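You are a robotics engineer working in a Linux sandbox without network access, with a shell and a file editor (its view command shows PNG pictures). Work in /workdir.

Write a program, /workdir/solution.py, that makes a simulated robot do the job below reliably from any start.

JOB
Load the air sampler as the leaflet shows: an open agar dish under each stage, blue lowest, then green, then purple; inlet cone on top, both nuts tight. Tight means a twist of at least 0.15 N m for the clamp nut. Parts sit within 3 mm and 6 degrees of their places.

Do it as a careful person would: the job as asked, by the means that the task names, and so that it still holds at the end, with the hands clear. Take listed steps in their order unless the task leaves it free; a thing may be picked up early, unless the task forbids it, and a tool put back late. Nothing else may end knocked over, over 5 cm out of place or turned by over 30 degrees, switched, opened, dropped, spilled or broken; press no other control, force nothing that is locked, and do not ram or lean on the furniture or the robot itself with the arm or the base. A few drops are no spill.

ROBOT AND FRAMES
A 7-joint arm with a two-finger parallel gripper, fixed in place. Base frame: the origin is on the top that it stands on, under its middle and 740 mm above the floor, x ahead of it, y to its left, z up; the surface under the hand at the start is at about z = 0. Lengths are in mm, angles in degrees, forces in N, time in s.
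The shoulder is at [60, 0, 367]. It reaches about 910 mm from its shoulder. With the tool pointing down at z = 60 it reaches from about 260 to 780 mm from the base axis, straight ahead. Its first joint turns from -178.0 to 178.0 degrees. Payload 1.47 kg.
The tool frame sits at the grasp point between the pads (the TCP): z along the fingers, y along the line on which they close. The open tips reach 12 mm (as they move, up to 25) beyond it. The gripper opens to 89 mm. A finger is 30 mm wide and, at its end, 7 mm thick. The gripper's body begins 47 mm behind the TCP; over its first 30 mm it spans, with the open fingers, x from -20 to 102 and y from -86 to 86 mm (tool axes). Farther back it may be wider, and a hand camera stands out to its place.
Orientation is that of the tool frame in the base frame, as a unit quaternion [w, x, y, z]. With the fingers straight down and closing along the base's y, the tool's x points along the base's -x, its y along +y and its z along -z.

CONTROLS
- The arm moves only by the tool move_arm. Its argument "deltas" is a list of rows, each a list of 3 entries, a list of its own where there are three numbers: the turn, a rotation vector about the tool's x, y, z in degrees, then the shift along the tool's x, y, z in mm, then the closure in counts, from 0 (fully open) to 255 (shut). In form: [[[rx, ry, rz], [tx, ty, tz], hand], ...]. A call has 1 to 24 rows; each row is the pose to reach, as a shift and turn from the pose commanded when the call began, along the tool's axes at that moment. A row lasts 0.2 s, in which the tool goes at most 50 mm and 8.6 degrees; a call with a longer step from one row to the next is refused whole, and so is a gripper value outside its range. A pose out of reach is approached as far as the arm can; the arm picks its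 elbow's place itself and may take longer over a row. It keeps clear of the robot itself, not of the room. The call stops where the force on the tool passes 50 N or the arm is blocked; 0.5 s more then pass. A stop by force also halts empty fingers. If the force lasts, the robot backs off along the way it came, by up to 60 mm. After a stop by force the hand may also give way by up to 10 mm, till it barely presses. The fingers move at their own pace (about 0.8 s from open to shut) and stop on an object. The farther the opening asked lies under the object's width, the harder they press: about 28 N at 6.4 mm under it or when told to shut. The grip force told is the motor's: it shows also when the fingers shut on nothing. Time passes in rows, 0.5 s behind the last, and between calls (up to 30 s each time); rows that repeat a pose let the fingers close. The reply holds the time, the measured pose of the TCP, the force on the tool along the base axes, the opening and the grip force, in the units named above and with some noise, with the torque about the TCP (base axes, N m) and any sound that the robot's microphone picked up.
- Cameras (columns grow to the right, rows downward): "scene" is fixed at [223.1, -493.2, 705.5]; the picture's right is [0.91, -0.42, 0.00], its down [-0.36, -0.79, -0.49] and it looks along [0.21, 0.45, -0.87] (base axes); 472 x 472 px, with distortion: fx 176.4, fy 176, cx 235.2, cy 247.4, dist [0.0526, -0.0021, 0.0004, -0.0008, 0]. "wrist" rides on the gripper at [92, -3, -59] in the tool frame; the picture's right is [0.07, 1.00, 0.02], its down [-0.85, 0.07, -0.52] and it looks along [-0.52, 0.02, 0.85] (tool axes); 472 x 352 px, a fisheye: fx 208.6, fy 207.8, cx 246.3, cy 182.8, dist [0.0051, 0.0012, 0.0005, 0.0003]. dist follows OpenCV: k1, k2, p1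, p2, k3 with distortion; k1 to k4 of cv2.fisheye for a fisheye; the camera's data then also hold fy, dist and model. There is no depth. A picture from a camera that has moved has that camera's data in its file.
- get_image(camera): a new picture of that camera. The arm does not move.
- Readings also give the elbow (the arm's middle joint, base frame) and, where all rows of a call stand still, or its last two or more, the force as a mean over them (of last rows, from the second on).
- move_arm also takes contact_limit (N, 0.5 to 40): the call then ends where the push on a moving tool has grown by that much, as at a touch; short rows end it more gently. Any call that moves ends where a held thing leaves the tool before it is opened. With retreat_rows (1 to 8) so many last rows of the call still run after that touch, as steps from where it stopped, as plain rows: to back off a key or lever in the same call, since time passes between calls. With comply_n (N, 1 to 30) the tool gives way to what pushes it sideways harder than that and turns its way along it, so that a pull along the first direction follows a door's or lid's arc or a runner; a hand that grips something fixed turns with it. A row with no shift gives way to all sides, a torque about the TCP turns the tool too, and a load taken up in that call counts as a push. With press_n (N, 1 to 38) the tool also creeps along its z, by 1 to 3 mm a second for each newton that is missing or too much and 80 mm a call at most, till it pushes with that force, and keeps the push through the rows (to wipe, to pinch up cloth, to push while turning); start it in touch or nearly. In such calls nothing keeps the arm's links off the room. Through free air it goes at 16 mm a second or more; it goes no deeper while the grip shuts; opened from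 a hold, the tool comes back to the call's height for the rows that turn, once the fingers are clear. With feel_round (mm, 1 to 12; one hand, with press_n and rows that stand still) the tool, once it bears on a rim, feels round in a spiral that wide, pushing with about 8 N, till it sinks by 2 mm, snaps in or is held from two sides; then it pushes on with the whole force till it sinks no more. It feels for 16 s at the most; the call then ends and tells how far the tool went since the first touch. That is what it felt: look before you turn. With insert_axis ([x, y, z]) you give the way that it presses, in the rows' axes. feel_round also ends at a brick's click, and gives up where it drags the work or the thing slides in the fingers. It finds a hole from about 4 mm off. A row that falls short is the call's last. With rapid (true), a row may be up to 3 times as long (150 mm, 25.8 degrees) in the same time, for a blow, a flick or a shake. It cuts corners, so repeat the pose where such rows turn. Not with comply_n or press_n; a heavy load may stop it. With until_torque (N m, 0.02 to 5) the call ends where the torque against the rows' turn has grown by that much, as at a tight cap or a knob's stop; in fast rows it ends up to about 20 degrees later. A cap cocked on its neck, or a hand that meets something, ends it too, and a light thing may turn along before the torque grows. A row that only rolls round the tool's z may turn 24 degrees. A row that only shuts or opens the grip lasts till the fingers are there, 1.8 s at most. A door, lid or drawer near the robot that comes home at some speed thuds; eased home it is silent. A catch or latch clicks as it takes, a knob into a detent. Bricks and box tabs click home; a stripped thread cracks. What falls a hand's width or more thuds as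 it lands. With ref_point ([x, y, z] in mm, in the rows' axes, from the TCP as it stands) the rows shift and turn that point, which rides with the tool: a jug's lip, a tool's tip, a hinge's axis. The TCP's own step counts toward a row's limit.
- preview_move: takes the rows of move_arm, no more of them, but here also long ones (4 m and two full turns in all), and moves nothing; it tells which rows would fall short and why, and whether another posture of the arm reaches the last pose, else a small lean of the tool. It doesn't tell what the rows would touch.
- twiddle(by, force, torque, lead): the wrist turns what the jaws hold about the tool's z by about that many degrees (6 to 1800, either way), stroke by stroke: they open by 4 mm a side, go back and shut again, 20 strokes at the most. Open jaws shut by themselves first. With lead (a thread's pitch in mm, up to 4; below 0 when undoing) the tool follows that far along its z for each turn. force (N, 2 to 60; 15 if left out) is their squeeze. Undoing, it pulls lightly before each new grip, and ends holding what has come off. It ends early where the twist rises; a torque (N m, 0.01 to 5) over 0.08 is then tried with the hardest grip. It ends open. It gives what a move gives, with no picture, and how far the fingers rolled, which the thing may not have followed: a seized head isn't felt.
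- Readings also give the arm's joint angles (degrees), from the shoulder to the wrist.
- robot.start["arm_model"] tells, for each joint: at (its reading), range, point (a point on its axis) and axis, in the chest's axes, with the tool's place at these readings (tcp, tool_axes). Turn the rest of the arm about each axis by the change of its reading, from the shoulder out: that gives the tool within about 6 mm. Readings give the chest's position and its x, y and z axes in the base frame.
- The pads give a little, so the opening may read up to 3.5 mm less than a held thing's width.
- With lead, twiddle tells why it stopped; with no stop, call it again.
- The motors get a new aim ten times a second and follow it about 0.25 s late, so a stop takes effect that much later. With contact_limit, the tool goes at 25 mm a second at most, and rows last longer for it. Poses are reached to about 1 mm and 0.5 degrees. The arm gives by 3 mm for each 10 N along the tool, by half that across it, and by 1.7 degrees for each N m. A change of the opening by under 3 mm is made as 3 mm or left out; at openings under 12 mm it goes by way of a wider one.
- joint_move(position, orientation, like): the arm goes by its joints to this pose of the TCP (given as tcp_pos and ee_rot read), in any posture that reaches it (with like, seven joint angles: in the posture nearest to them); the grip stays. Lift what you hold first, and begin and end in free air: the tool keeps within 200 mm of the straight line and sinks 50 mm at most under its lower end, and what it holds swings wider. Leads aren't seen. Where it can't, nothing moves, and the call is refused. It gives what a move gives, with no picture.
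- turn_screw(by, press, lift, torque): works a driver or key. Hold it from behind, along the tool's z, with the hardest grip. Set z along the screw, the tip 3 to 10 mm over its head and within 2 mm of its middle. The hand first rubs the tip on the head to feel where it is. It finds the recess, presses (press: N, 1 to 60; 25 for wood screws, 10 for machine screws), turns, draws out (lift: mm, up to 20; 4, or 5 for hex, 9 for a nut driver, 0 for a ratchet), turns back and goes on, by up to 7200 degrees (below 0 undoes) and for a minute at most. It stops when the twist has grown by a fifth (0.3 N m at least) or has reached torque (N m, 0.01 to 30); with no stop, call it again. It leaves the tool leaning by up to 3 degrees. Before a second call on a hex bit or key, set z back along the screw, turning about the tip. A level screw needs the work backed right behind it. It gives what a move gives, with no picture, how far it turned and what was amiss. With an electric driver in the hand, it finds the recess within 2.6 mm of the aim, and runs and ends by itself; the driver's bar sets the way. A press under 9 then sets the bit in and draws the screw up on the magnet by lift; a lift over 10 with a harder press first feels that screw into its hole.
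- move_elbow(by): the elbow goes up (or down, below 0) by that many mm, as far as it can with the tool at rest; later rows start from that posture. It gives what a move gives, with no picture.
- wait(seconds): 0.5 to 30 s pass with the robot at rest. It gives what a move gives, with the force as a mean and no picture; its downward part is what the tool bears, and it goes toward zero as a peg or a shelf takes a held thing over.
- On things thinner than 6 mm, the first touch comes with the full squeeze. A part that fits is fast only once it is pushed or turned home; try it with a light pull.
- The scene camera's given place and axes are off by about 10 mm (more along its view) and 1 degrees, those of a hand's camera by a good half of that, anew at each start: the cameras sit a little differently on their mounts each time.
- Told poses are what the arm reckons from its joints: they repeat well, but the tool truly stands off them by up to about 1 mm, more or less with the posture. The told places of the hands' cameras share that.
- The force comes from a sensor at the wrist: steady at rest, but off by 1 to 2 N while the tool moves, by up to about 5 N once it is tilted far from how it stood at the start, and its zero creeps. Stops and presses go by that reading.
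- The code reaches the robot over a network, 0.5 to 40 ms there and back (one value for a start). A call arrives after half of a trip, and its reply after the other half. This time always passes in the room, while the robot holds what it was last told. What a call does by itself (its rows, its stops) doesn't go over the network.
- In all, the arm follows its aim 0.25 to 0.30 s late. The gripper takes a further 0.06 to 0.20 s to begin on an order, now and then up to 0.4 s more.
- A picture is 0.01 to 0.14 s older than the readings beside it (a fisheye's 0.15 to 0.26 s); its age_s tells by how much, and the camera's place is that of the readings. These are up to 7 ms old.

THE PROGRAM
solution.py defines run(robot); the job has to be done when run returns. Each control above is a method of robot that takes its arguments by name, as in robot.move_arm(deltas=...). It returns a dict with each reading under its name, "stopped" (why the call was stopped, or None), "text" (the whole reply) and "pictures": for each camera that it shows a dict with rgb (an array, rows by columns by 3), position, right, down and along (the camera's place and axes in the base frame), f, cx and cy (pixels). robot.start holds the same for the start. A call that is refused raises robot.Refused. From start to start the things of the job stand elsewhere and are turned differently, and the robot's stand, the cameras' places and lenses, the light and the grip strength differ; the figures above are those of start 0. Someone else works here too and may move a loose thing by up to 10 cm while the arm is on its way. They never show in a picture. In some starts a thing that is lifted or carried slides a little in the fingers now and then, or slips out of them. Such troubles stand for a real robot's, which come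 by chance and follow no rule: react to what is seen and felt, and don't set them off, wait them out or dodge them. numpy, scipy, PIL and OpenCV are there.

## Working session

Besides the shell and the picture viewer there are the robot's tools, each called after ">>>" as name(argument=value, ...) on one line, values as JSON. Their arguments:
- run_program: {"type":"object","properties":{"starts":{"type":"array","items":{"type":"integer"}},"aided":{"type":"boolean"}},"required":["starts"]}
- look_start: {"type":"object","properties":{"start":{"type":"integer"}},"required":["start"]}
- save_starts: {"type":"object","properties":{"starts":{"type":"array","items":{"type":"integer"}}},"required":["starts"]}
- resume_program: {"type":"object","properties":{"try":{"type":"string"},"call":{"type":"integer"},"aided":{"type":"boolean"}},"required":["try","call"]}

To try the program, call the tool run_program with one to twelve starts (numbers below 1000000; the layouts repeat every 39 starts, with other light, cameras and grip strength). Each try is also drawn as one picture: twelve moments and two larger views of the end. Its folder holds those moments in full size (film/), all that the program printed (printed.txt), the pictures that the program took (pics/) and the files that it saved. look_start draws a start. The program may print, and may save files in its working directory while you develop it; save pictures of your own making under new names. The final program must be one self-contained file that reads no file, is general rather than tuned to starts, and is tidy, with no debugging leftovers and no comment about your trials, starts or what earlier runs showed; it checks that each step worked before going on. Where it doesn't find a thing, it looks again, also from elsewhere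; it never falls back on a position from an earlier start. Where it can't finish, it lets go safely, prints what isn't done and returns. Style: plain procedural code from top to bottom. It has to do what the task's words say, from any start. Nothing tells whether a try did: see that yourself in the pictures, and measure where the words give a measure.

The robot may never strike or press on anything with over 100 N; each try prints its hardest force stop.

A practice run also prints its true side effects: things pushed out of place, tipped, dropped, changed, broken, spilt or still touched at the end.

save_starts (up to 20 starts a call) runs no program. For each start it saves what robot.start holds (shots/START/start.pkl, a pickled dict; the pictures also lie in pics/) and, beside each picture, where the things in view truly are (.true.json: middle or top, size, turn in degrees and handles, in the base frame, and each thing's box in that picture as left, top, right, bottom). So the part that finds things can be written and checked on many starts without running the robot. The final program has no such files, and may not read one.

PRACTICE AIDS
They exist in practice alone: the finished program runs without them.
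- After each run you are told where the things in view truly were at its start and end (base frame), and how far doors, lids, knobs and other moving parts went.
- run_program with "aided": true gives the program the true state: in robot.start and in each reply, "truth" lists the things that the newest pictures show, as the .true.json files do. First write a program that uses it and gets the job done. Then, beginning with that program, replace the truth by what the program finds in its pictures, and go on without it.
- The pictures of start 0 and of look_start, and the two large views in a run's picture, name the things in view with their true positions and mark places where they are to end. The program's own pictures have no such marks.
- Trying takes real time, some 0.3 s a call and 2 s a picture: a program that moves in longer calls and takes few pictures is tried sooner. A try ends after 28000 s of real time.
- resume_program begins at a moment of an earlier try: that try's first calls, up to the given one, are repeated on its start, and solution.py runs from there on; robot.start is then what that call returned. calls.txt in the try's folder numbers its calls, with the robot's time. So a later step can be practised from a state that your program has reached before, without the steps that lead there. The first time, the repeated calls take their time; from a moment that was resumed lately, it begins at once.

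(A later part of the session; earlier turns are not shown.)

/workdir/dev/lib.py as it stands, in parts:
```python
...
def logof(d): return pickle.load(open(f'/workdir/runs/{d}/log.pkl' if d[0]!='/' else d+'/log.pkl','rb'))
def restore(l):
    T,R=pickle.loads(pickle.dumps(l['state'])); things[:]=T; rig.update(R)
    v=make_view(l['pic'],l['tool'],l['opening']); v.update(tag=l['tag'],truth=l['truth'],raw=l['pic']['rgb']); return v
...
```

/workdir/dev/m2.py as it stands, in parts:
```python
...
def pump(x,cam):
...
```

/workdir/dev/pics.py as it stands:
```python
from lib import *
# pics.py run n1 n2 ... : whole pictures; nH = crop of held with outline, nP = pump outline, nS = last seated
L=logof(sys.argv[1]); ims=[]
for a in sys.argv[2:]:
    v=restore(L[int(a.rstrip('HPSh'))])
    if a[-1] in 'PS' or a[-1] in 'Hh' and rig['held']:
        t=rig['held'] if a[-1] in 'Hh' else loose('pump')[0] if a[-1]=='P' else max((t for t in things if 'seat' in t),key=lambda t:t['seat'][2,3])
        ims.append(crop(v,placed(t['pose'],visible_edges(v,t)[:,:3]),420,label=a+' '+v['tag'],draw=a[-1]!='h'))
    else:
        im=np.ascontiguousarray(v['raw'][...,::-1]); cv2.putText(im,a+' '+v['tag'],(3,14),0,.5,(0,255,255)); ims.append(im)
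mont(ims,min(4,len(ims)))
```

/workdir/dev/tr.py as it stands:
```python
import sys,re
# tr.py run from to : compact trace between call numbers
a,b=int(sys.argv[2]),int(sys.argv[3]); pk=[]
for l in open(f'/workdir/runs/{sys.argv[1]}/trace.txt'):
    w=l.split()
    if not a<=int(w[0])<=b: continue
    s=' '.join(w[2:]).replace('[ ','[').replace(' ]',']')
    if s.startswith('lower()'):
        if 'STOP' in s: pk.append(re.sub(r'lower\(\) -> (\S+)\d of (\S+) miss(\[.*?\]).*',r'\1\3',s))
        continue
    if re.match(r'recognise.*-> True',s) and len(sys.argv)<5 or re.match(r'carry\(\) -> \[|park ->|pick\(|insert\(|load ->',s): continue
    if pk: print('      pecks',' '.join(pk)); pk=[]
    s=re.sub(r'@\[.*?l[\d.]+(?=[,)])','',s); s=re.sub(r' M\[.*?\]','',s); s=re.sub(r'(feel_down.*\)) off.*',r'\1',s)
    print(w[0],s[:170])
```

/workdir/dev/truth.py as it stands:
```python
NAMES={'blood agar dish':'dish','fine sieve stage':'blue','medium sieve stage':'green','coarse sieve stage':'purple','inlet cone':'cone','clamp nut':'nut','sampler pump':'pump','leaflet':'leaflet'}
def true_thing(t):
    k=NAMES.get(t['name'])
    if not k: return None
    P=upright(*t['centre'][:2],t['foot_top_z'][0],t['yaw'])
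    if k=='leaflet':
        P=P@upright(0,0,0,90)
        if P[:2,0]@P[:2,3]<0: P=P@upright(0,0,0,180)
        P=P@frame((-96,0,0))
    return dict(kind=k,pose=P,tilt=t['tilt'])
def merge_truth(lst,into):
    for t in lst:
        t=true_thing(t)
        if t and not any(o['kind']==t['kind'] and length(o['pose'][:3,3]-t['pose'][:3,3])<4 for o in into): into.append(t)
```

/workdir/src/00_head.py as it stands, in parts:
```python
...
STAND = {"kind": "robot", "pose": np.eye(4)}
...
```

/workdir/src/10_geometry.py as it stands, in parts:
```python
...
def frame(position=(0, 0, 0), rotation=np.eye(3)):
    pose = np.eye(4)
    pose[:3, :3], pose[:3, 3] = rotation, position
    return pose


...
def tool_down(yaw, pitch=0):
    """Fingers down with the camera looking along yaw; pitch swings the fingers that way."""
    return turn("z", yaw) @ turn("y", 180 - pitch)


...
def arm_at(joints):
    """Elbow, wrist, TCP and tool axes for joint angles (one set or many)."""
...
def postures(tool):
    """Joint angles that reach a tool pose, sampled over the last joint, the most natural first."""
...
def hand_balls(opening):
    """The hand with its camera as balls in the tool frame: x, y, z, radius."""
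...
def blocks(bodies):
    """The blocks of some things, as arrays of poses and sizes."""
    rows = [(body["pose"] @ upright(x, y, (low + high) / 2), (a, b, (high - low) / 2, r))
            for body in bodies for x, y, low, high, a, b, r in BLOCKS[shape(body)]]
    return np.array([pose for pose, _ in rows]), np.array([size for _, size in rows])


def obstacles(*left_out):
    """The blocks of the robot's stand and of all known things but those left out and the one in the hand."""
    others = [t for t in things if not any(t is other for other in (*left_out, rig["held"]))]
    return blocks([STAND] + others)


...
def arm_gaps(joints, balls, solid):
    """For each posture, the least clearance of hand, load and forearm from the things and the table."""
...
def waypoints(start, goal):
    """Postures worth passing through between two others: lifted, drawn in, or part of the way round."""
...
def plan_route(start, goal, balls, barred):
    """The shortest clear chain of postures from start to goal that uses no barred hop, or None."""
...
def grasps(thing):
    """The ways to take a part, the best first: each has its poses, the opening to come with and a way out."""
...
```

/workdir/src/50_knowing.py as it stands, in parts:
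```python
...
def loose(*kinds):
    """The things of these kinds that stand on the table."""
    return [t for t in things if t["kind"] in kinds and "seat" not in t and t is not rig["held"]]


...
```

>>> run_program(starts=[7,10,15,6,18,19,20,21,22,23,24,25], aided=true)

```text
start 7: the program ran to its end; ended at 953 s after 468 calls; force stops 0; side effects: none; picture: runs/017_start7/film.png
truly, at the start (base frame, mm): blood agar dish middle [517.0, 469.0, -2.0], turned 139.0 degrees; fine sieve stage middle [227.0, -179.0, 3.0], turned -166.0 degrees; blood agar dish middle [284.0, 609.0, -2.0], turned 15.0 degrees; medium sieve stage middle [384.0, 27.0, 3.0], turned 60.0 degrees; blood agar dish middle [302.0, 453.0, -2.0], turned -43.0 degrees; coarse sieve stage middle [201.0, 138.0, 3.0], turned -116.0 degrees; inlet cone middle [434.0, -191.0, 16.0], turned -79.0 degrees; clamp nut middle [470.0, 331.0, 0.0], turned 138.0 degrees; clamp nut middle [204.0, 475.0, 0.0], turned -26.0 degrees; leaflet middle [650.0, 158.0, 124.0], turned -91.0 degrees; sampler pump middle [376.0, 275.0, 69.0], turned -79.0 degrees
truly, at the end (base frame, mm): fine sieve stage middle [375.0, 275.0, 65.0], turned -80.0 degrees; medium sieve stage middle [376.0, 275.0, 89.0], turned 101.0 degrees; coarse sieve stage middle [376.0, 275.0, 113.0], turned -79.0 degrees; inlet cone middle [376.0, 275.0, 150.0], turned 101.0 degrees; clamp nut middle [367.0, 324.0, 144.0], turned -154.0 degrees; clamp nut middle [385.0, 226.0, 144.0], turned -78.0 degrees; sampler pump middle [376.0, 275.0, 69.0], turned -79.0 degrees; leaflet middle [650.0, 158.0, 124.0], turned -91.0 degrees

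start 10: the program ran to its end; ended at 933 s after 460 calls; force stops 0; side effects: none; picture: runs/017_start10/film.png
truly, at the start (base frame, mm): blood agar dish middle [471.0, 505.0, 3.0], turned 31.0 degrees; fine sieve stage middle [286.0, -89.0, 9.0], turned -123.0 degrees; blood agar dish middle [339.0, 632.0, 3.0], turned 162.0 degrees; medium sieve stage middle [131.0, 192.0, 9.0], turned 109.0 degrees; blood agar dish middle [489.0, 235.0, 3.0], turned 36.0 degrees; coarse sieve stage middle [365.0, 71.0, 9.0], turned -38.0 degrees; inlet cone middle [589.0, 12.0, 22.0], turned 175.0 degrees; clamp nut middle [296.0, 430.0, 5.0], turned 87.0 degrees; clamp nut middle [454.0, 282.0, 5.0], turned -72.0 degrees
truly, at the end (base frame, mm): fine sieve stage middle [361.0, 279.0, 71.0], turned -89.0 degrees; medium sieve stage middle [361.0, 279.0, 95.0], turned -89.0 degrees; coarse sieve stage middle [362.0, 279.0, 119.0], turned 91.0 degrees; inlet cone middle [362.0, 279.0, 156.0], turned -90.0 degrees; clamp nut middle [362.0, 229.0, 149.0], turned 38.0 degrees; clamp nut middle [361.0, 329.0, 149.0], turned -28.0 degrees; sampler pump middle [362.0, 279.0, 75.0], turned -89.0 degrees; leaflet middle [673.0, 355.0, 130.0], turned -89.0 degrees

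start 15: the program ran to its end; ended at 903 s after 434 calls; force stops 0; side effects: none; picture: runs/017_start15/film.png
truly, at the start (base frame, mm): blood agar dish middle [227.0, 144.0, -2.0], turned 115.0 degrees; fine sieve stage middle [186.0, -105.0, 3.0], turned 131.0 degrees; blood agar dish middle [354.0, 417.0, -2.0], turned -149.0 degrees; medium sieve stage middle [311.0, -363.0, 3.0], turned -30.0 degrees; blood agar dish middle [128.0, 303.0, -2.0], turned -177.0 degrees; coarse sieve stage middle [388.0, -199.0, 3.0], turned 111.0 degrees; inlet cone middle [485.0, -352.0, 16.0], turned -123.0 degrees; clamp nut middle [291.0, 319.0, 0.0], turned 107.0 degrees; clamp nut middle [304.0, 205.0, 0.0], turned 101.0 degrees; leaflet middle [590.0, 77.0, 124.0], turned -84.0 degrees; sampler pump middle [354.0, 2.0, 69.0], turned -88.0 degrees
truly, at the end (base frame, mm): fine sieve stage middle [353.0, 2.0, 65.0], turned 91.0 degrees; medium sieve stage middle [353.0, 2.0, 89.0], turned 91.0 degrees; coarse sieve stage middle [354.0, 2.0, 113.0], turned -89.0 degrees; inlet cone middle [354.0, 2.0, 150.0], turned -89.0 degrees; clamp nut middle [355.0, -48.0, 144.0], turned -92.0 degrees; clamp nut middle [352.0, 52.0, 144.0], turned 139.0 degrees; sampler pump middle [353.0, 2.0, 69.0], turned -89.0 degrees; leaflet middle [590.0, 77.0, 124.0], turned -84.0 degrees

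start 6: the program ran to its end; ended at 1029 s after 504 calls; force stops 0; side effects: none; picture: runs/017_start6/film.png
truly, at the start (base frame, mm): blood agar dish middle [283.0, 171.0, 4.0], turned -145.0 degrees; fine sieve stage middle [356.0, -211.0, 10.0], turned -51.0 degrees; blood agar dish middle [400.0, 215.0, 4.0], turned -20.0 degrees; medium sieve stage middle [592.0, -22.0, 10.0], turned -66.0 degrees; blood agar dish middle [523.0, 72.0, 4.0], turned 56.0 degrees; coarse sieve stage middle [472.0, -155.0, 10.0], turned -19.0 degrees; inlet cone middle [586.0, -224.0, 23.0], turned -107.0 degrees; clamp nut middle [141.0, 37.0, 6.0], turned 160.0 degrees; clamp nut middle [326.0, 384.0, 6.0], turned 88.0 degrees; sampler pump middle [371.0, 59.0, 76.0], turned -40.0 degrees
truly, at the end (base frame, mm): fine sieve stage middle [371.0, 59.0, 72.0], turned -40.0 degrees; medium sieve stage middle [372.0, 58.0, 96.0], turned -40.0 degrees; coarse sieve stage middle [372.0, 59.0, 120.0], turned -40.0 degrees; inlet cone middle [371.0, 58.0, 157.0], turned -40.0 degrees; clamp nut middle [333.0, 90.0, 150.0], turned 148.0 degrees; clamp nut middle [410.0, 27.0, 150.0], turned 169.0 degrees; sampler pump middle [371.0, 59.0, 76.0], turned -40.0 degrees; leaflet middle [655.0, 190.0, 131.0], turned -52.0 degrees

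start 18: the program ran to its end; ended at 1001 s after 473 calls; force stops 0; side effects: none; picture: runs/017_start18/film.png
truly, at the start (base frame, mm): blood agar dish middle [538.0, 3.0, 1.0], turned 22.0 degrees; fine sieve stage middle [330.0, -249.0, 6.0], turned 36.0 degrees; blood agar dish middle [598.0, 241.0, 1.0], turned -150.0 degrees; medium sieve stage middle [287.0, -145.0, 6.0], turned 94.0 degrees; blood agar dish middle [577.0, 434.0, 1.0], turned -102.0 degrees; coarse sieve stage middle [53.0, -212.0, 6.0], turned 178.0 degrees; inlet cone middle [191.0, -282.0, 19.0], turned -132.0 degrees; clamp nut middle [775.0, 143.0, 3.0], turned 126.0 degrees; clamp nut middle [556.0, 178.0, 3.0], turned -82.0 degrees; leaflet middle [605.0, -215.0, 127.0], turned -129.0 degrees; sampler pump middle [407.0, -32.0, 72.0], turned -170.0 degrees
truly, at the end (base frame, mm): fine sieve stage middle [408.0, -32.0, 68.0], turned 10.0 degrees; medium sieve stage middle [407.0, -32.0, 92.0], turned -170.0 degrees; coarse sieve stage middle [407.0, -31.0, 116.0], turned 11.0 degrees; inlet cone middle [406.0, -32.0, 153.0], turned -170.0 degrees; clamp nut middle [358.0, -41.0, 147.0], turned 35.0 degrees; clamp nut middle [456.0, -23.0, 147.0], turned -64.0 degrees; sampler pump middle [407.0, -32.0, 72.0], turned -170.0 degrees; leaflet middle [605.0, -215.0, 127.0], turned -129.0 degrees

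start 19: the program ran to its end; ended at 889 s after 423 calls; force stops 0; side effects: none; picture: runs/017_start19/film.png
truly, at the start (base frame, mm): blood agar dish middle [276.0, 297.0, 5.0], turned 62.0 degrees; fine sieve stage middle [74.0, -402.0, 10.0], turned 172.0 degrees; blood agar dish middle [521.0, 264.0, 5.0], turned 111.0 degrees; medium sieve stage middle [353.0, -250.0, 10.0], turned -144.0 degrees; blood agar dish middle [414.0, 217.0, 5.0], turned -13.0 degrees; coarse sieve stage middle [150.0, -128.0, 10.0], turned -76.0 degrees; inlet cone middle [334.0, -391.0, 23.0], turned 174.0 degrees; clamp nut middle [378.0, 302.0, 7.0], turned -107.0 degrees; clamp nut middle [310.0, 125.0, 7.0], turned -139.0 degrees; leaflet middle [584.0, -31.0, 131.0], turned -96.0 degrees; sampler pump middle [376.0, -46.0, 77.0], turned -118.0 degrees
truly, at the end (base frame, mm): fine sieve stage middle [375.0, -46.0, 72.0], turned -118.0 degrees; medium sieve stage middle [375.0, -46.0, 96.0], turned -118.0 degrees; coarse sieve stage middle [376.0, -46.0, 120.0], turned 62.0 degrees; inlet cone middle [376.0, -47.0, 157.0], turned -118.0 degrees; clamp nut middle [352.0, -90.0, 151.0], turned 178.0 degrees; clamp nut middle [399.0, -2.0, 151.0], turned -108.0 degrees; sampler pump middle [376.0, -46.0, 77.0], turned -118.0 degrees; leaflet middle [584.0, -31.0, 131.0], turned -96.0 degrees

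start 20: the program ran to its end; ended at 193 s after 111 calls; force stops 0; side effects: none; picture: runs/017_start20/film.png
truly, at the start (base frame, mm): blood agar dish middle [283.0, 35.0, -1.0], turned -43.0 degrees; fine sieve stage middle [62.0, -202.0, 4.0], turned -167.0 degrees; blood agar dish middle [381.0, -14.0, -1.0], turned -95.0 degrees; medium sieve stage middle [371.0, -112.0, 4.0], turned 92.0 degrees; blood agar dish middle [376.0, 218.0, -1.0], turned -71.0 degrees; coarse sieve stage middle [249.0, -347.0, 4.0], turned -117.0 degrees; inlet cone middle [130.0, -430.0, 17.0], turned 50.0 degrees; clamp nut middle [468.0, 162.0, 1.0], turned 179.0 degrees; clamp nut middle [407.0, 68.0, 1.0], turned -11.0 degrees; reagent jar cap middle [658.0, 413.0, 90.0], turned -112.0 degrees; reagent jar middle [658.0, 413.0, 44.0], turned -112.0 degrees
truly, at the end (base frame, mm): blood agar dish middle [283.0, 35.0, -1.0], turned -43.0 degrees; fine sieve stage middle [62.0, -202.0, 4.0], turned -167.0 degrees; blood agar dish middle [381.0, -14.0, -1.0], turned -95.0 degrees; medium sieve stage middle [371.0, -112.0, 4.0], turned 92.0 degrees; coarse sieve stage middle [249.0, -347.0, 4.0], turned -117.0 degrees; inlet cone middle [130.0, -430.0, 17.0], turned 50.0 degrees; clamp nut middle [468.0, 162.0, 1.0], turned 179.0 degrees; clamp nut middle [407.0, 68.0, 1.0], turned -11.0 degrees; leaflet middle [567.0, -138.0, 125.0], turned -103.0 degrees; sampler pump middle [260.0, -129.0, 70.0], turned -100.0 degrees
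Not done: the pump was not found, so nothing is loaded.

start 21: the program ran to its end; ended at 897 s after 440 calls; force stops 0; side effects: none; picture: runs/017_start21/film.png
truly, at the start (base frame, mm): blood agar dish middle [452.0, 135.0, -1.0], turned -34.0 degrees; fine sieve stage middle [166.0, -120.0, 5.0], turned -67.0 degrees; blood agar dish middle [268.0, 420.0, -1.0], turned 39.0 degrees; medium sieve stage middle [139.0, -375.0, 5.0], turned -163.0 degrees; blood agar dish middle [291.0, 496.0, -1.0], turned -100.0 degrees; coarse sieve stage middle [354.0, -190.0, 5.0], turned -142.0 degrees; inlet cone middle [268.0, -343.0, 18.0], turned 141.0 degrees; clamp nut middle [435.0, 479.0, 1.0], turned -137.0 degrees; clamp nut middle [236.0, 155.0, 1.0], turned -12.0 degrees; leaflet middle [604.0, 70.0, 125.0], turned -90.0 degrees; sampler pump middle [332.0, 42.0, 71.0], turned -55.0 degrees; reagent jar cap middle [658.0, 618.0, 90.0], turned -98.0 degrees
truly, at the end (base frame, mm): fine sieve stage middle [333.0, 43.0, 67.0], turned -55.0 degrees; medium sieve stage middle [333.0, 42.0, 91.0], turned -55.0 degrees; coarse sieve stage middle [332.0, 43.0, 115.0], turned 125.0 degrees; inlet cone middle [333.0, 42.0, 152.0], turned 125.0 degrees; clamp nut middle [360.0, 1.0, 146.0], turned 0.0 degrees; clamp nut middle [304.0, 84.0, 146.0], turned 83.0 degrees; sampler pump middle [332.0, 42.0, 71.0], turned -55.0 degrees; leaflet middle [604.0, 70.0, 125.0], turned -90.0 degrees
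Not done: the nuts are not both tight.

start 22: the program ran to its end; ended at 888 s after 403 calls; force stops 0; side effects: none; picture: runs/017_start22/film.png
truly, at the start (base frame, mm): blood agar dish middle [199.0, 281.0, 6.0], turned 102.0 degrees; fine sieve stage middle [142.0, -405.0, 12.0], turned -162.0 degrees; blood agar dish middle [452.0, 278.0, 6.0], turned -33.0 degrees; medium sieve stage middle [419.0, -64.0, 12.0], turned -92.0 degrees; blood agar dish middle [440.0, 127.0, 6.0], turned -57.0 degrees; coarse sieve stage middle [239.0, -262.0, 12.0], turned 64.0 degrees; inlet cone middle [351.0, -392.0, 25.0], turned 49.0 degrees; clamp nut middle [319.0, 217.0, 8.0], turned -117.0 degrees; clamp nut middle [326.0, 120.0, 8.0], turned 135.0 degrees; leaflet middle [613.0, -69.0, 132.0], turned -97.0 degrees; sampler pump middle [308.0, -51.0, 78.0], turned -97.0 degrees
truly, at the end (base frame, mm): fine sieve stage middle [308.0, -51.0, 74.0], turned 82.0 degrees; medium sieve stage middle [308.0, -52.0, 98.0], turned 82.0 degrees; coarse sieve stage middle [308.0, -51.0, 122.0], turned -98.0 degrees; inlet cone middle [308.0, -51.0, 159.0], turned 82.0 degrees; clamp nut middle [301.0, -101.0, 152.0], turned 47.0 degrees; clamp nut middle [315.0, -2.0, 152.0], turned -164.0 degrees; sampler pump middle [308.0, -51.0, 78.0], turned -98.0 degrees; leaflet middle [613.0, -69.0, 132.0], turned -97.0 degrees

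start 23: the program ran to its end; ended at 339 s after 217 calls; force stops 0; side effects: none; picture: runs/017_start23/film.png
truly, at the start (base frame, mm): blood agar dish middle [591.0, -17.0, -2.0], turned -54.0 degrees; fine sieve stage middle [55.0, -332.0, 4.0], turned 139.0 degrees; blood agar dish middle [692.0, -117.0, -2.0], turned -44.0 degrees; medium sieve stage middle [329.0, -244.0, 4.0], turned 147.0 degrees; blood agar dish middle [548.0, -231.0, -2.0], turned 25.0 degrees; coarse sieve stage middle [285.0, 33.0, 4.0], turned -122.0 degrees; inlet cone middle [350.0, -421.0, 17.0], turned -86.0 degrees; clamp nut middle [626.0, 42.0, 0.0], turned 99.0 degrees; clamp nut middle [610.0, 140.0, 0.0], turned -173.0 degrees; sampler pump middle [460.0, -151.0, 70.0], turned -150.0 degrees; leaflet middle [626.0, -365.0, 125.0], turned -149.0 degrees
truly, at the end (base frame, mm): blood agar dish middle [460.0, -152.0, 80.0], turned -71.0 degrees; fine sieve stage middle [460.0, -151.0, 66.0], turned -150.0 degrees; blood agar dish middle [692.0, -117.0, -2.0], turned -44.0 degrees; medium sieve stage middle [331.0, -318.0, 5.0], turned 94.0 degrees; coarse sieve stage middle [285.0, 33.0, 4.0], turned -122.0 degrees; inlet cone middle [350.0, -421.0, 17.0], turned -86.0 degrees; clamp nut middle [626.0, 42.0, 0.0], turned 99.0 degrees; clamp nut middle [610.0, 140.0, 0.0], turned -173.0 degrees; sampler pump middle [460.0, -151.0, 70.0], turned -150.0 degrees; leaflet middle [626.0, -365.0, 125.0], turned -149.0 degrees
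Not done: green, dish, purple, cone, nut, nut

start 24: the program ran to its end; ended at 909 s after 418 calls; force stops 0; side effects: none; picture: runs/017_start24/film.png
truly, at the start (base frame, mm): blood agar dish middle [283.0, 190.0, -1.0], turned 65.0 degrees; fine sieve stage middle [185.0, -321.0, 4.0], turned 84.0 degrees; blood agar dish middle [262.0, 350.0, -1.0], turned 1.0 degrees; medium sieve stage middle [190.0, -125.0, 4.0], turned -153.0 degrees; blood agar dish middle [360.0, 252.0, -1.0], turned 133.0 degrees; coarse sieve stage middle [432.0, -126.0, 4.0], turned 109.0 degrees; inlet cone middle [494.0, -277.0, 17.0], turned 4.0 degrees; clamp nut middle [441.0, 105.0, 1.0], turned 99.0 degrees; clamp nut middle [127.0, 290.0, 1.0], turned 93.0 degrees; leaflet middle [654.0, 56.0, 125.0], turned -77.0 degrees; sampler pump middle [352.0, 10.0, 70.0], turned -76.0 degrees
truly, at the end (base frame, mm): fine sieve stage middle [353.0, 11.0, 66.0], turned 104.0 degrees; medium sieve stage middle [353.0, 10.0, 90.0], turned -76.0 degrees; coarse sieve stage middle [352.0, 10.0, 114.0], turned 103.0 degrees; inlet cone middle [352.0, 10.0, 151.0], turned 103.0 degrees; clamp nut middle [340.0, 59.0, 145.0], turned -165.0 degrees; clamp nut middle [364.0, -38.0, 144.0], turned -105.0 degrees; sampler pump middle [352.0, 10.0, 70.0], turned -76.0 degrees; leaflet middle [654.0, 56.0, 125.0], turned -77.0 degrees

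start 25: the program ran to its end; ended at 808 s after 387 calls; force stops 0; side effects: none; picture: runs/017_start25/film.png
truly, at the start (base frame, mm): blood agar dish middle [388.0, 493.0, -1.0], turned -84.0 degrees; fine sieve stage middle [438.0, -131.0, 4.0], turned -2.0 degrees; blood agar dish middle [284.0, 469.0, -1.0], turned 4.0 degrees; medium sieve stage middle [189.0, -71.0, 4.0], turned -68.0 degrees; blood agar dish middle [216.0, 325.0, -1.0], turned 52.0 degrees; coarse sieve stage middle [254.0, -349.0, 4.0], turned -121.0 degrees; inlet cone middle [408.0, -306.0, 17.0], turned 77.0 degrees; clamp nut middle [431.0, 348.0, 1.0], turned 122.0 degrees; clamp nut middle [430.0, 32.0, 1.0], turned 97.0 degrees; leaflet middle [623.0, 27.0, 125.0], turned -84.0 degrees; sampler pump middle [329.0, 49.0, 71.0], turned -81.0 degrees
truly, at the end (base frame, mm): fine sieve stage middle [330.0, 50.0, 66.0], turned 98.0 degrees; medium sieve stage middle [330.0, 50.0, 90.0], turned -81.0 degrees; coarse sieve stage middle [330.0, 49.0, 114.0], turned -81.0 degrees; inlet cone middle [329.0, 49.0, 151.0], turned 98.0 degrees; clamp nut middle [337.0, 0.0, 145.0], turned -153.0 degrees; clamp nut middle [322.0, 99.0, 145.0], turned -40.0 degrees; sampler pump middle [329.0, 49.0, 71.0], turned -82.0 degrees; leaflet middle [623.0, 27.0, 125.0], turned -84.0 degrees
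Not done: the nuts are not both tight.
```

```bash
cd /workdir/dev && python3 summ.py 017 2; python3 tr.py 017_start20 0 45 r | cut -c1-330; python3 tr.py 017_start23 160 220 r | head -20; for s in 21 25; do awk '/ tighten\(/{f=1} f' ../runs/017_start$s/trace.txt | grep -v "pump_in\| tighten(" | sed 's/  */ /g' | cut -c1-250 | head -12; done
```

```text
017_start6 T di:g!p!1, bl:0,2, di:1, gr:g!p!p!4,10X,0,1, di:1, pu:0,1, co:2, nu:P1, nu:1, 0.96/0.22 0.34/0.22 0.00/0.22 t1028.5
      67 103.4 ! move_arm stopped in row 5: the held thing left the tool; the commanded pose is now the measured one [281.9, 169.9, 77.9] op 43.9 g 0.1
      383 542.9 travel([ -9.2 1.6 11.7 166.3 9.4 46.8 4. ]) -> False
017_start7 T di:3, bl:1,1, di:g!p!1, gr:2,2, di:P1, pu:P2,2, co:1, nu:3, nu:1, 0.68/0.22 0.54/0.22 0.06/0.22 t953.4
017_start10 T di:1, bl:8X,8X,0,1, di:1, gr:P0,2, di:1, pu:0,1, co:1, nu:1, nu:1, 0.70/0.22 0.48/0.22 0.00/0.22 t933.4
      3 1.7 !REFUSED joint_move it found no way there; nothing moved
017_start15 T di:1, bl:P2,1, di:1, gr:0,1, di:1, pu:1,5, co:1, nu:1, nu:1, 0.71/0.22 0.53/0.22 0.06/0.22 t903.2
      56 90.7 !REFUSED joint_move it found no way there; nothing moved
017_start18 T di:1, bl:0,1, di:1, gr:g!p!0,9, di:1, pu:P0,1, co:1, nu:1, nu:P1, 0.72/0.22 0.48/0.22 0.62/0.22 0.00/0.22 t1001.3
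      161 239.7 ! move_arm stopped in row 6: the held thing left the tool; the commanded pose is now the measured one [286.4, -145.6, 95.1] op 51.6 g 0.0
017_start19 T di:1, bl:0,1, di:1, gr:0,1, di:1, pu:P0,1, co:1, nu:5X,1, nu:1, 0.58/0.22 0.29/0.22 0.00/0.22 t888.7
017_start20 TTT t192.8
017_start21 T di:g!p!1, bl:P2,1, di:1, gr:0,10X,0,1, di:1, pu:1,1, co:1, nu:1, nu:1, 0/0 0/0 0/0 0/0 0/0 0/0 t897.0
      432 871.4 travel([ 1.4 -24.6 -1.2 158.8 -0.7 45.8 56. ]) -> False
      432 871.4 travel([ 1.4 -24.6 -1.2 158.8 -0.7 45.8 -124. ]) -> False
017_start22 T di:1, bl:0,1, di:1, gr:g!p!0,1, di:1, pu:0,1, co:1, nu:3, nu:5, 0.62/0.22 0.48/0.22 0.00/0.22 t888.2
017_start23 T di:1, bl:0,1, di:1, gr:i!FFp!Fp!Fp!Fp!Fp!Fp!Fp!Fp!Fp!Fp!Fp! t339.4
      167 245.4 ! joint_move stopped: the held thing left the tool; the commanded pose is now the measured one [396.9, -207.8, 260.8] op 52.1 g 0.0
      172 256.6 !TRUE TILT medium sieve stage [331.0, -318.0, 5.0] 178
017_start24 T di:1, bl:0,1, di:1, gr:P0,1, di:1, pu:0,1, co:1, nu:3, nu:1, 0.61/0.22 0.43/0.22 0.00/0.22 t908.5
      153 231.7 travel([-14.6 -4.7 -11.5 171.6 -35.3 30.1 -20. ]) -> False
      170 250.4 !REFUSED joint_move it found no way there; nothing moved
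017_start25 T di:1, bl:0,1, di:1, gr:P1,1, di:1, pu:0,1, co:1, nu:1, nu:1, 0/0 0/0 0/0 0/0 0/0 0/0 t807.9
      379 793.1 travel([ 1.2 -30.6 -1.3 163.2 -0.9 47.5 82. ]) -> False
      379 793.1 travel([ 1.2 -30.6 -1.3 163.2 -0.9 47.5 -98. ]) -> False
0 survey()
40 take_stock([11]) -> None pump[259 -127]0.70 leaflet[472 -114]0.69 blue[61 -202]1.05 green[370 -112]1.02 purple[250 -346]0.97 cone[130 -430]1.14 dish[376 218]1.41 dish[382
41 measure_pump() -> False pump@[260.1 -128.5 -7.8] y80.3 l0.0 ERR[0.1 0.5 0.2] yaw0.3 tilt0 mount[6.23, -4.08, 9.59, 0.04, -0.25, 0.69] table-7.8
160 recognise(green, view34) -> True [328.6 -244.4 -7.9] y147.2 l0.0 like0.80 ERR[-0.4 -0.4 0.1] yaw0.2 tilt0
164 grip(green) -> True op60.1 F[0.2, 0.4, -1.6] g20.6
164 pick -> way cost28 lean0 direct=True
166 see_in_hand(view35) -> True [-0.1 0.3 25.3] swing[-0.1 0.1] like0.76 ERR[-0.5 -0.8 -0.2] yaw0.3 tilt0
167 ! joint_move stopped: the held thing left the tool; the commanded pose is now the measured one [396.9, -207.8, 260.8] op 52.1 g 0.0
168 carry() -> None
168 insert -> False
168 find_again(green)
172 !TRUE TILT medium sieve stage [331.0, -318.0, 5.0] 178
172 recognise(cone, view36) -> True [349.9 -422.2 -7.9] y93.5 l0.0 like0.68 ERR[-0.1 -1.2 0.1] yaw-0.5 tilt0
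172 recognise(green, view36) -> True [330.3 -319.3 -7.9] y93.0 l0.0 like0.74 ERR[-0.7 -1.3 1.1] yaw-1.0 tilt178
172 find_again -> None
173 measure_pump() -> False pump@[459.7 -152. -7.9] y30.1 l0.0 ERR[-0.3 -1. 0.1] yaw0.1 tilt0 mount[3.61, 3.09, -2.07, -0.46, 0.63, -0.25] table-7.9
173 find_again(green)
177 !TRUE TILT medium sieve stage [331.0, -318.0, 5.0] 178
177 recognise(cone, view37) -> True [349.7 -421.5 -7.9] y93.7 l0.0 like0.83 ERR[-0.3 -0.5 0.1] yaw-0.3 tilt0
177 recognise(green, view37) -> True [330.6 -318. -7.9] y93.7 l0.0 like0.77 ERR[-0.4 -0. 1.1] yaw-0.3 tilt178
177 find_again -> None
177 pick -> None
177 find_again(green)
 432 871.4 travel([ 1.4 -24.6 -1.2 158.8 -0.7 45.8 56. ]) -> False 
 432 871.4 travel([ 1.4 -24.6 -1.2 158.8 -0.7 45.8 -124. ]) -> False 
 432 871.4 tighten -> ['0', '0'] 
 433 875.7 travel([ 18.8 -35.7 0.1 166.2 0.1 49.5 74. ]) -> False 
 433 875.7 travel([ 18.8 -35.7 0.1 166.2 0.1 49.5 -106. ]) -> False 
 433 875.7 tighten -> ['0', '0'] 
 434 879.7 travel([ 1.4 -24.6 -1.2 158.8 -0.7 45.8 56. ]) -> False 
 434 879.7 travel([ 1.4 -24.6 -1.2 158.8 -0.7 45.8 -124. ]) -> False 
 434 879.7 tighten -> ['0', '0'] 
 435 883.9 travel([ 18.8 -35.7 0.1 166.2 0.1 49.5 74. ]) -> False 
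 435 883.9 travel([ 18.8 -35.7 0.1 166.2 0.1 49.5 -106. ]) -> False 
 435 883.9 tighten -> ['0', '0'] 
 379 793.1 travel([ 1.2 -30.6 -1.3 163.2 -0.9 47.5 82. ]) -> False 
 379 793.1 travel([ 1.2 -30.6 -1.3 163.2 -0.9 47.5 -98. ]) -> False 
 379 793.1 tighten -> ['0', '0'] 
 380 795.5 travel([ 20.7 -29.9 0. 162.7 0. 47.2 -78. ]) -> False 
 380 795.5 travel([ 20.7 -29.9 0. 162.7 0. 47.2 102. ]) -> False 
 380 795.5 tighten -> ['0', '0'] 
 381 797.7 travel([ 1.2 -30.6 -1.3 163.2 -0.9 47.5 82. ]) -> False 
 381 797.7 travel([ 1.2 -30.6 -1.3 163.2 -0.9 47.5 -98. ]) -> False 
 381 797.7 tighten -> ['0', '0'] 
 382 800.0 travel([ 20.7 -29.9 0. 162.7 0. 47.2 -78. ]) -> False 
 382 800.0 travel([ 20.7 -29.9 0. 162.7 0. 47.2 102. ]) -> False 
 382 800.0 tighten -> ['0', '0'] 
```

```bash
cd /workdir/dev && cat > t.py <<'E'
from lib import *
def why(q,g):
    balls=hand_balls(v['opening']); solid=obstacles()
    way=np.linspace(q,g,12); print('from',q,'to',g); print(' gaps',arm_gaps(way,balls,solid))
    for t in [STAND]+things:
        a=arm_gaps(way,balls,blocks([t]))
        if a.min()<40: print('  ',t['kind'],a)
    W=np.array(waypoints(q,g)); print(' wp room',arm_gaps(W,balls,solid).round(0))
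    print(' route',plan_route(q,g,balls,[]))
L=logof('017_start21'); l=[l for l in L if l['call']<=432][-1]; v=restore(l); why(l['q'],np.array([1.4,-24.6,-1.2,158.8,-0.7,45.8,56.]))
for d,c in(('017_start20',40),('017_start23',173)):
    L=logof(d); l=[l for l in L if l['call']<=c][-1]; q=l['q']; v=restore([l for l in L if l['call']>c][0]); pump=loose('pump')[0]
    height = 215 + 25 * any("seat" in t for t in things)
    stops = [postures(pump["pose"] @ frame((0, 0, height), tool_down(yaw)))[:1] for yaw in range(0, 360, 90)]
    print(d,[(s.round(0),arm_gaps(s,hand_balls(88.7),obstacles())) if len(s) else None for s in stops])
E
python3 t.py
```

```text
from [-52.7 -37.7  52.3 155.7  37.4  56.8 172.2] to [  1.4 -24.6  -1.2 158.8  -0.7  45.8  56. ]
 gaps [ -6.42 -10.46 -10.22  -5.95   1.64  11.66  23.28  35.85  42.96  40.78  39.31  38.74]
   robot [ -6.42 -10.46 -10.22  -5.95   1.64  11.66  23.28  35.85  48.88  62.    74.95  76.85]
   cone [31.97 36.52 40.89 44.55 47.4  48.43 47.33 45.32 42.96 40.78 39.31 38.74]
 wp room [ 81.  74.  76.  72.  -4.  61.  66. -12.  59.  64.   2.  63.  71.  -6.  63.  69. -10.  60.  63. -12.  59.  61.  -9.  60.  68. -12.  59.  66.   2.  67.  72.  -5.  62.  70.]
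 route None
017_start20 [(array([[-34., -39.,   2., 171.,   1.,  48.,  66.]]), array([-7.53])), (array([[-31., -39.,  -2., 171.,  -1.,  48., -22.]]), array([-2.])), (array([[ -31.,  -39.,   -2.,  171.,   -1.,   48., -112.]]), array([-2.])), (array([[-34., -39.,   2., 171.,   1.,  48., 156.]]), array([-7.53]))]
017_start23 [None, None, None, None]
```

```bash
cd /workdir/dev && cat > t.py <<'E'
from lib import *
L=logof('017_start23'); v=restore([l for l in L if l['call']>173][0]); pump=loose('pump')[0]; print(pump['pose'], [(t['kind'],'seat' in t) for t in things])
for h in range(180,330,12): print(h,[len(postures(pump["pose"] @ frame((0, 0, h), tool_down(yaw)))) for yaw in range(0,360,90)], postures(pump["pose"] @ frame((0, 0, h), tool_down(0)))[:2].round(0).tolist())
g=loose('green')[0]; print(len(grasps(g)))
print(arm_at(np.array([-52.7,-37.7,52.3,155.7,37.4,56.8,172.2]))[:3], arm_at(np.array([-31., -39.,  -2., 171.,  -1.,  48., -22.]))[:3])
E
python3 t.py; python3 pics.py 017_start23 35 36 37; python3 - <<'E'
import cv2,numpy as np
a=cv2.imread('/workdir/dev/v.png'); b=cv2.imread('/workdir/start0/pics/000_scene.png'); b=cv2.resize(b,(352,352)); cv2.imwrite('/workdir/dev/v.png',np.hstack([a,b]))
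E
```

```text
[[   0.87   -0.5     0.    459.74]
 [   0.5     0.87   -0.   -151.96]
 [   0.      0.      1.     -7.9 ]
 [   0.      0.      0.      1.  ]] [('pump', False), ('leaflet', False), ('blue', True), ('green', False), ('purple', False), ('cone', False), ('dish', True), ('dish', True), ('dish', False), ('nut', False), ('nut', False)]
180 [24, 24, 24, 24] [[-27.0, 7.0, 6.0, 137.0, -1.0, 36.0, 130.0], [-14.0, 7.0, -7.0, 137.0, 1.0, 36.0, 128.0]]
192 [18, 18, 18, 18] [[-29.0, 6.0, 8.0, 137.0, -1.0, 38.0, 130.0], [-11.0, 6.0, -9.0, 137.0, 1.0, 38.0, 128.0]]
204 [12, 12, 12, 12] [[-32.0, 4.0, 12.0, 136.0, -1.0, 40.0, 130.0], [-7.0, 4.0, -13.0, 136.0, 1.0, 40.0, 128.0]]
216 [8, 8, 8, 8] [[-40.0, 3.0, 19.0, 136.0, -1.0, 42.0, 130.0], [1.0, 3.0, -22.0, 136.0, 1.0, 42.0, 128.0]]
228 [3, 3, 3, 3] [[-61.0, 1.0, 40.0, 135.0, -1.0, 44.0, 130.0], [23.0, 1.0, -44.0, 135.0, 1.0, 44.0, 128.0]]
240 [0, 0, 0, 0] []
252 [4, 4, 4, 4] [[10.0, -2.0, -30.0, 133.0, -1.0, 48.0, 130.0], [-55.0, -2.0, 34.0, 133.0, 1.0, 48.0, 128.0]]
264 [8, 8, 8, 8] [[-2.0, -3.0, -19.0, 132.0, -1.0, 50.0, 130.0], [-43.0, -3.0, 22.0, 132.0, 1.0, 50.0, 128.0]]
276 [10, 10, 10, 10] [[-7.0, -4.0, -14.0, 131.0, -1.0, 52.0, 130.0], [-37.0, -4.0, 16.0, 131.0, 1.0, 52.0, 128.0]]
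288 [13, 14, 14, 14] [[-9.0, -5.0, -11.0, 130.0, -1.0, 54.0, 130.0], [-34.0, -5.0, 13.0, 130.0, 1.0, 54.0, 128.0]]
300 [18, 21, 21, 21] [[-11.0, -6.0, -10.0, 129.0, -1.0, 56.0, 130.0], [-33.0, -6.0, 11.0, 129.0, 1.0, 56.0, 128.0]]
312 [22, 25, 25, 24] [[-12.0, -7.0, -9.0, 128.0, -1.0, 58.0, 130.0], [-31.0, -7.0, 10.0, 128.0, 1.0, 58.0, 128.0]]
324 [25, 29, 29, 27] [[-13.0, -7.0, -8.0, 127.0, -1.0, 60.0, 130.0], [-30.0, -7.0, 9.0, 127.0, 1.0, 60.0, 128.0]]
0
(array([ -0.14, 147.5 , 618.46]), array([298.92,  31.17, 475.83]), array([362.04,   0.27, 227.34])) (array([-64.05,  72.4 , 627.72]), array([196.18, -89.26, 456.09]), array([ 261.87, -127.51,  209.29]))
```

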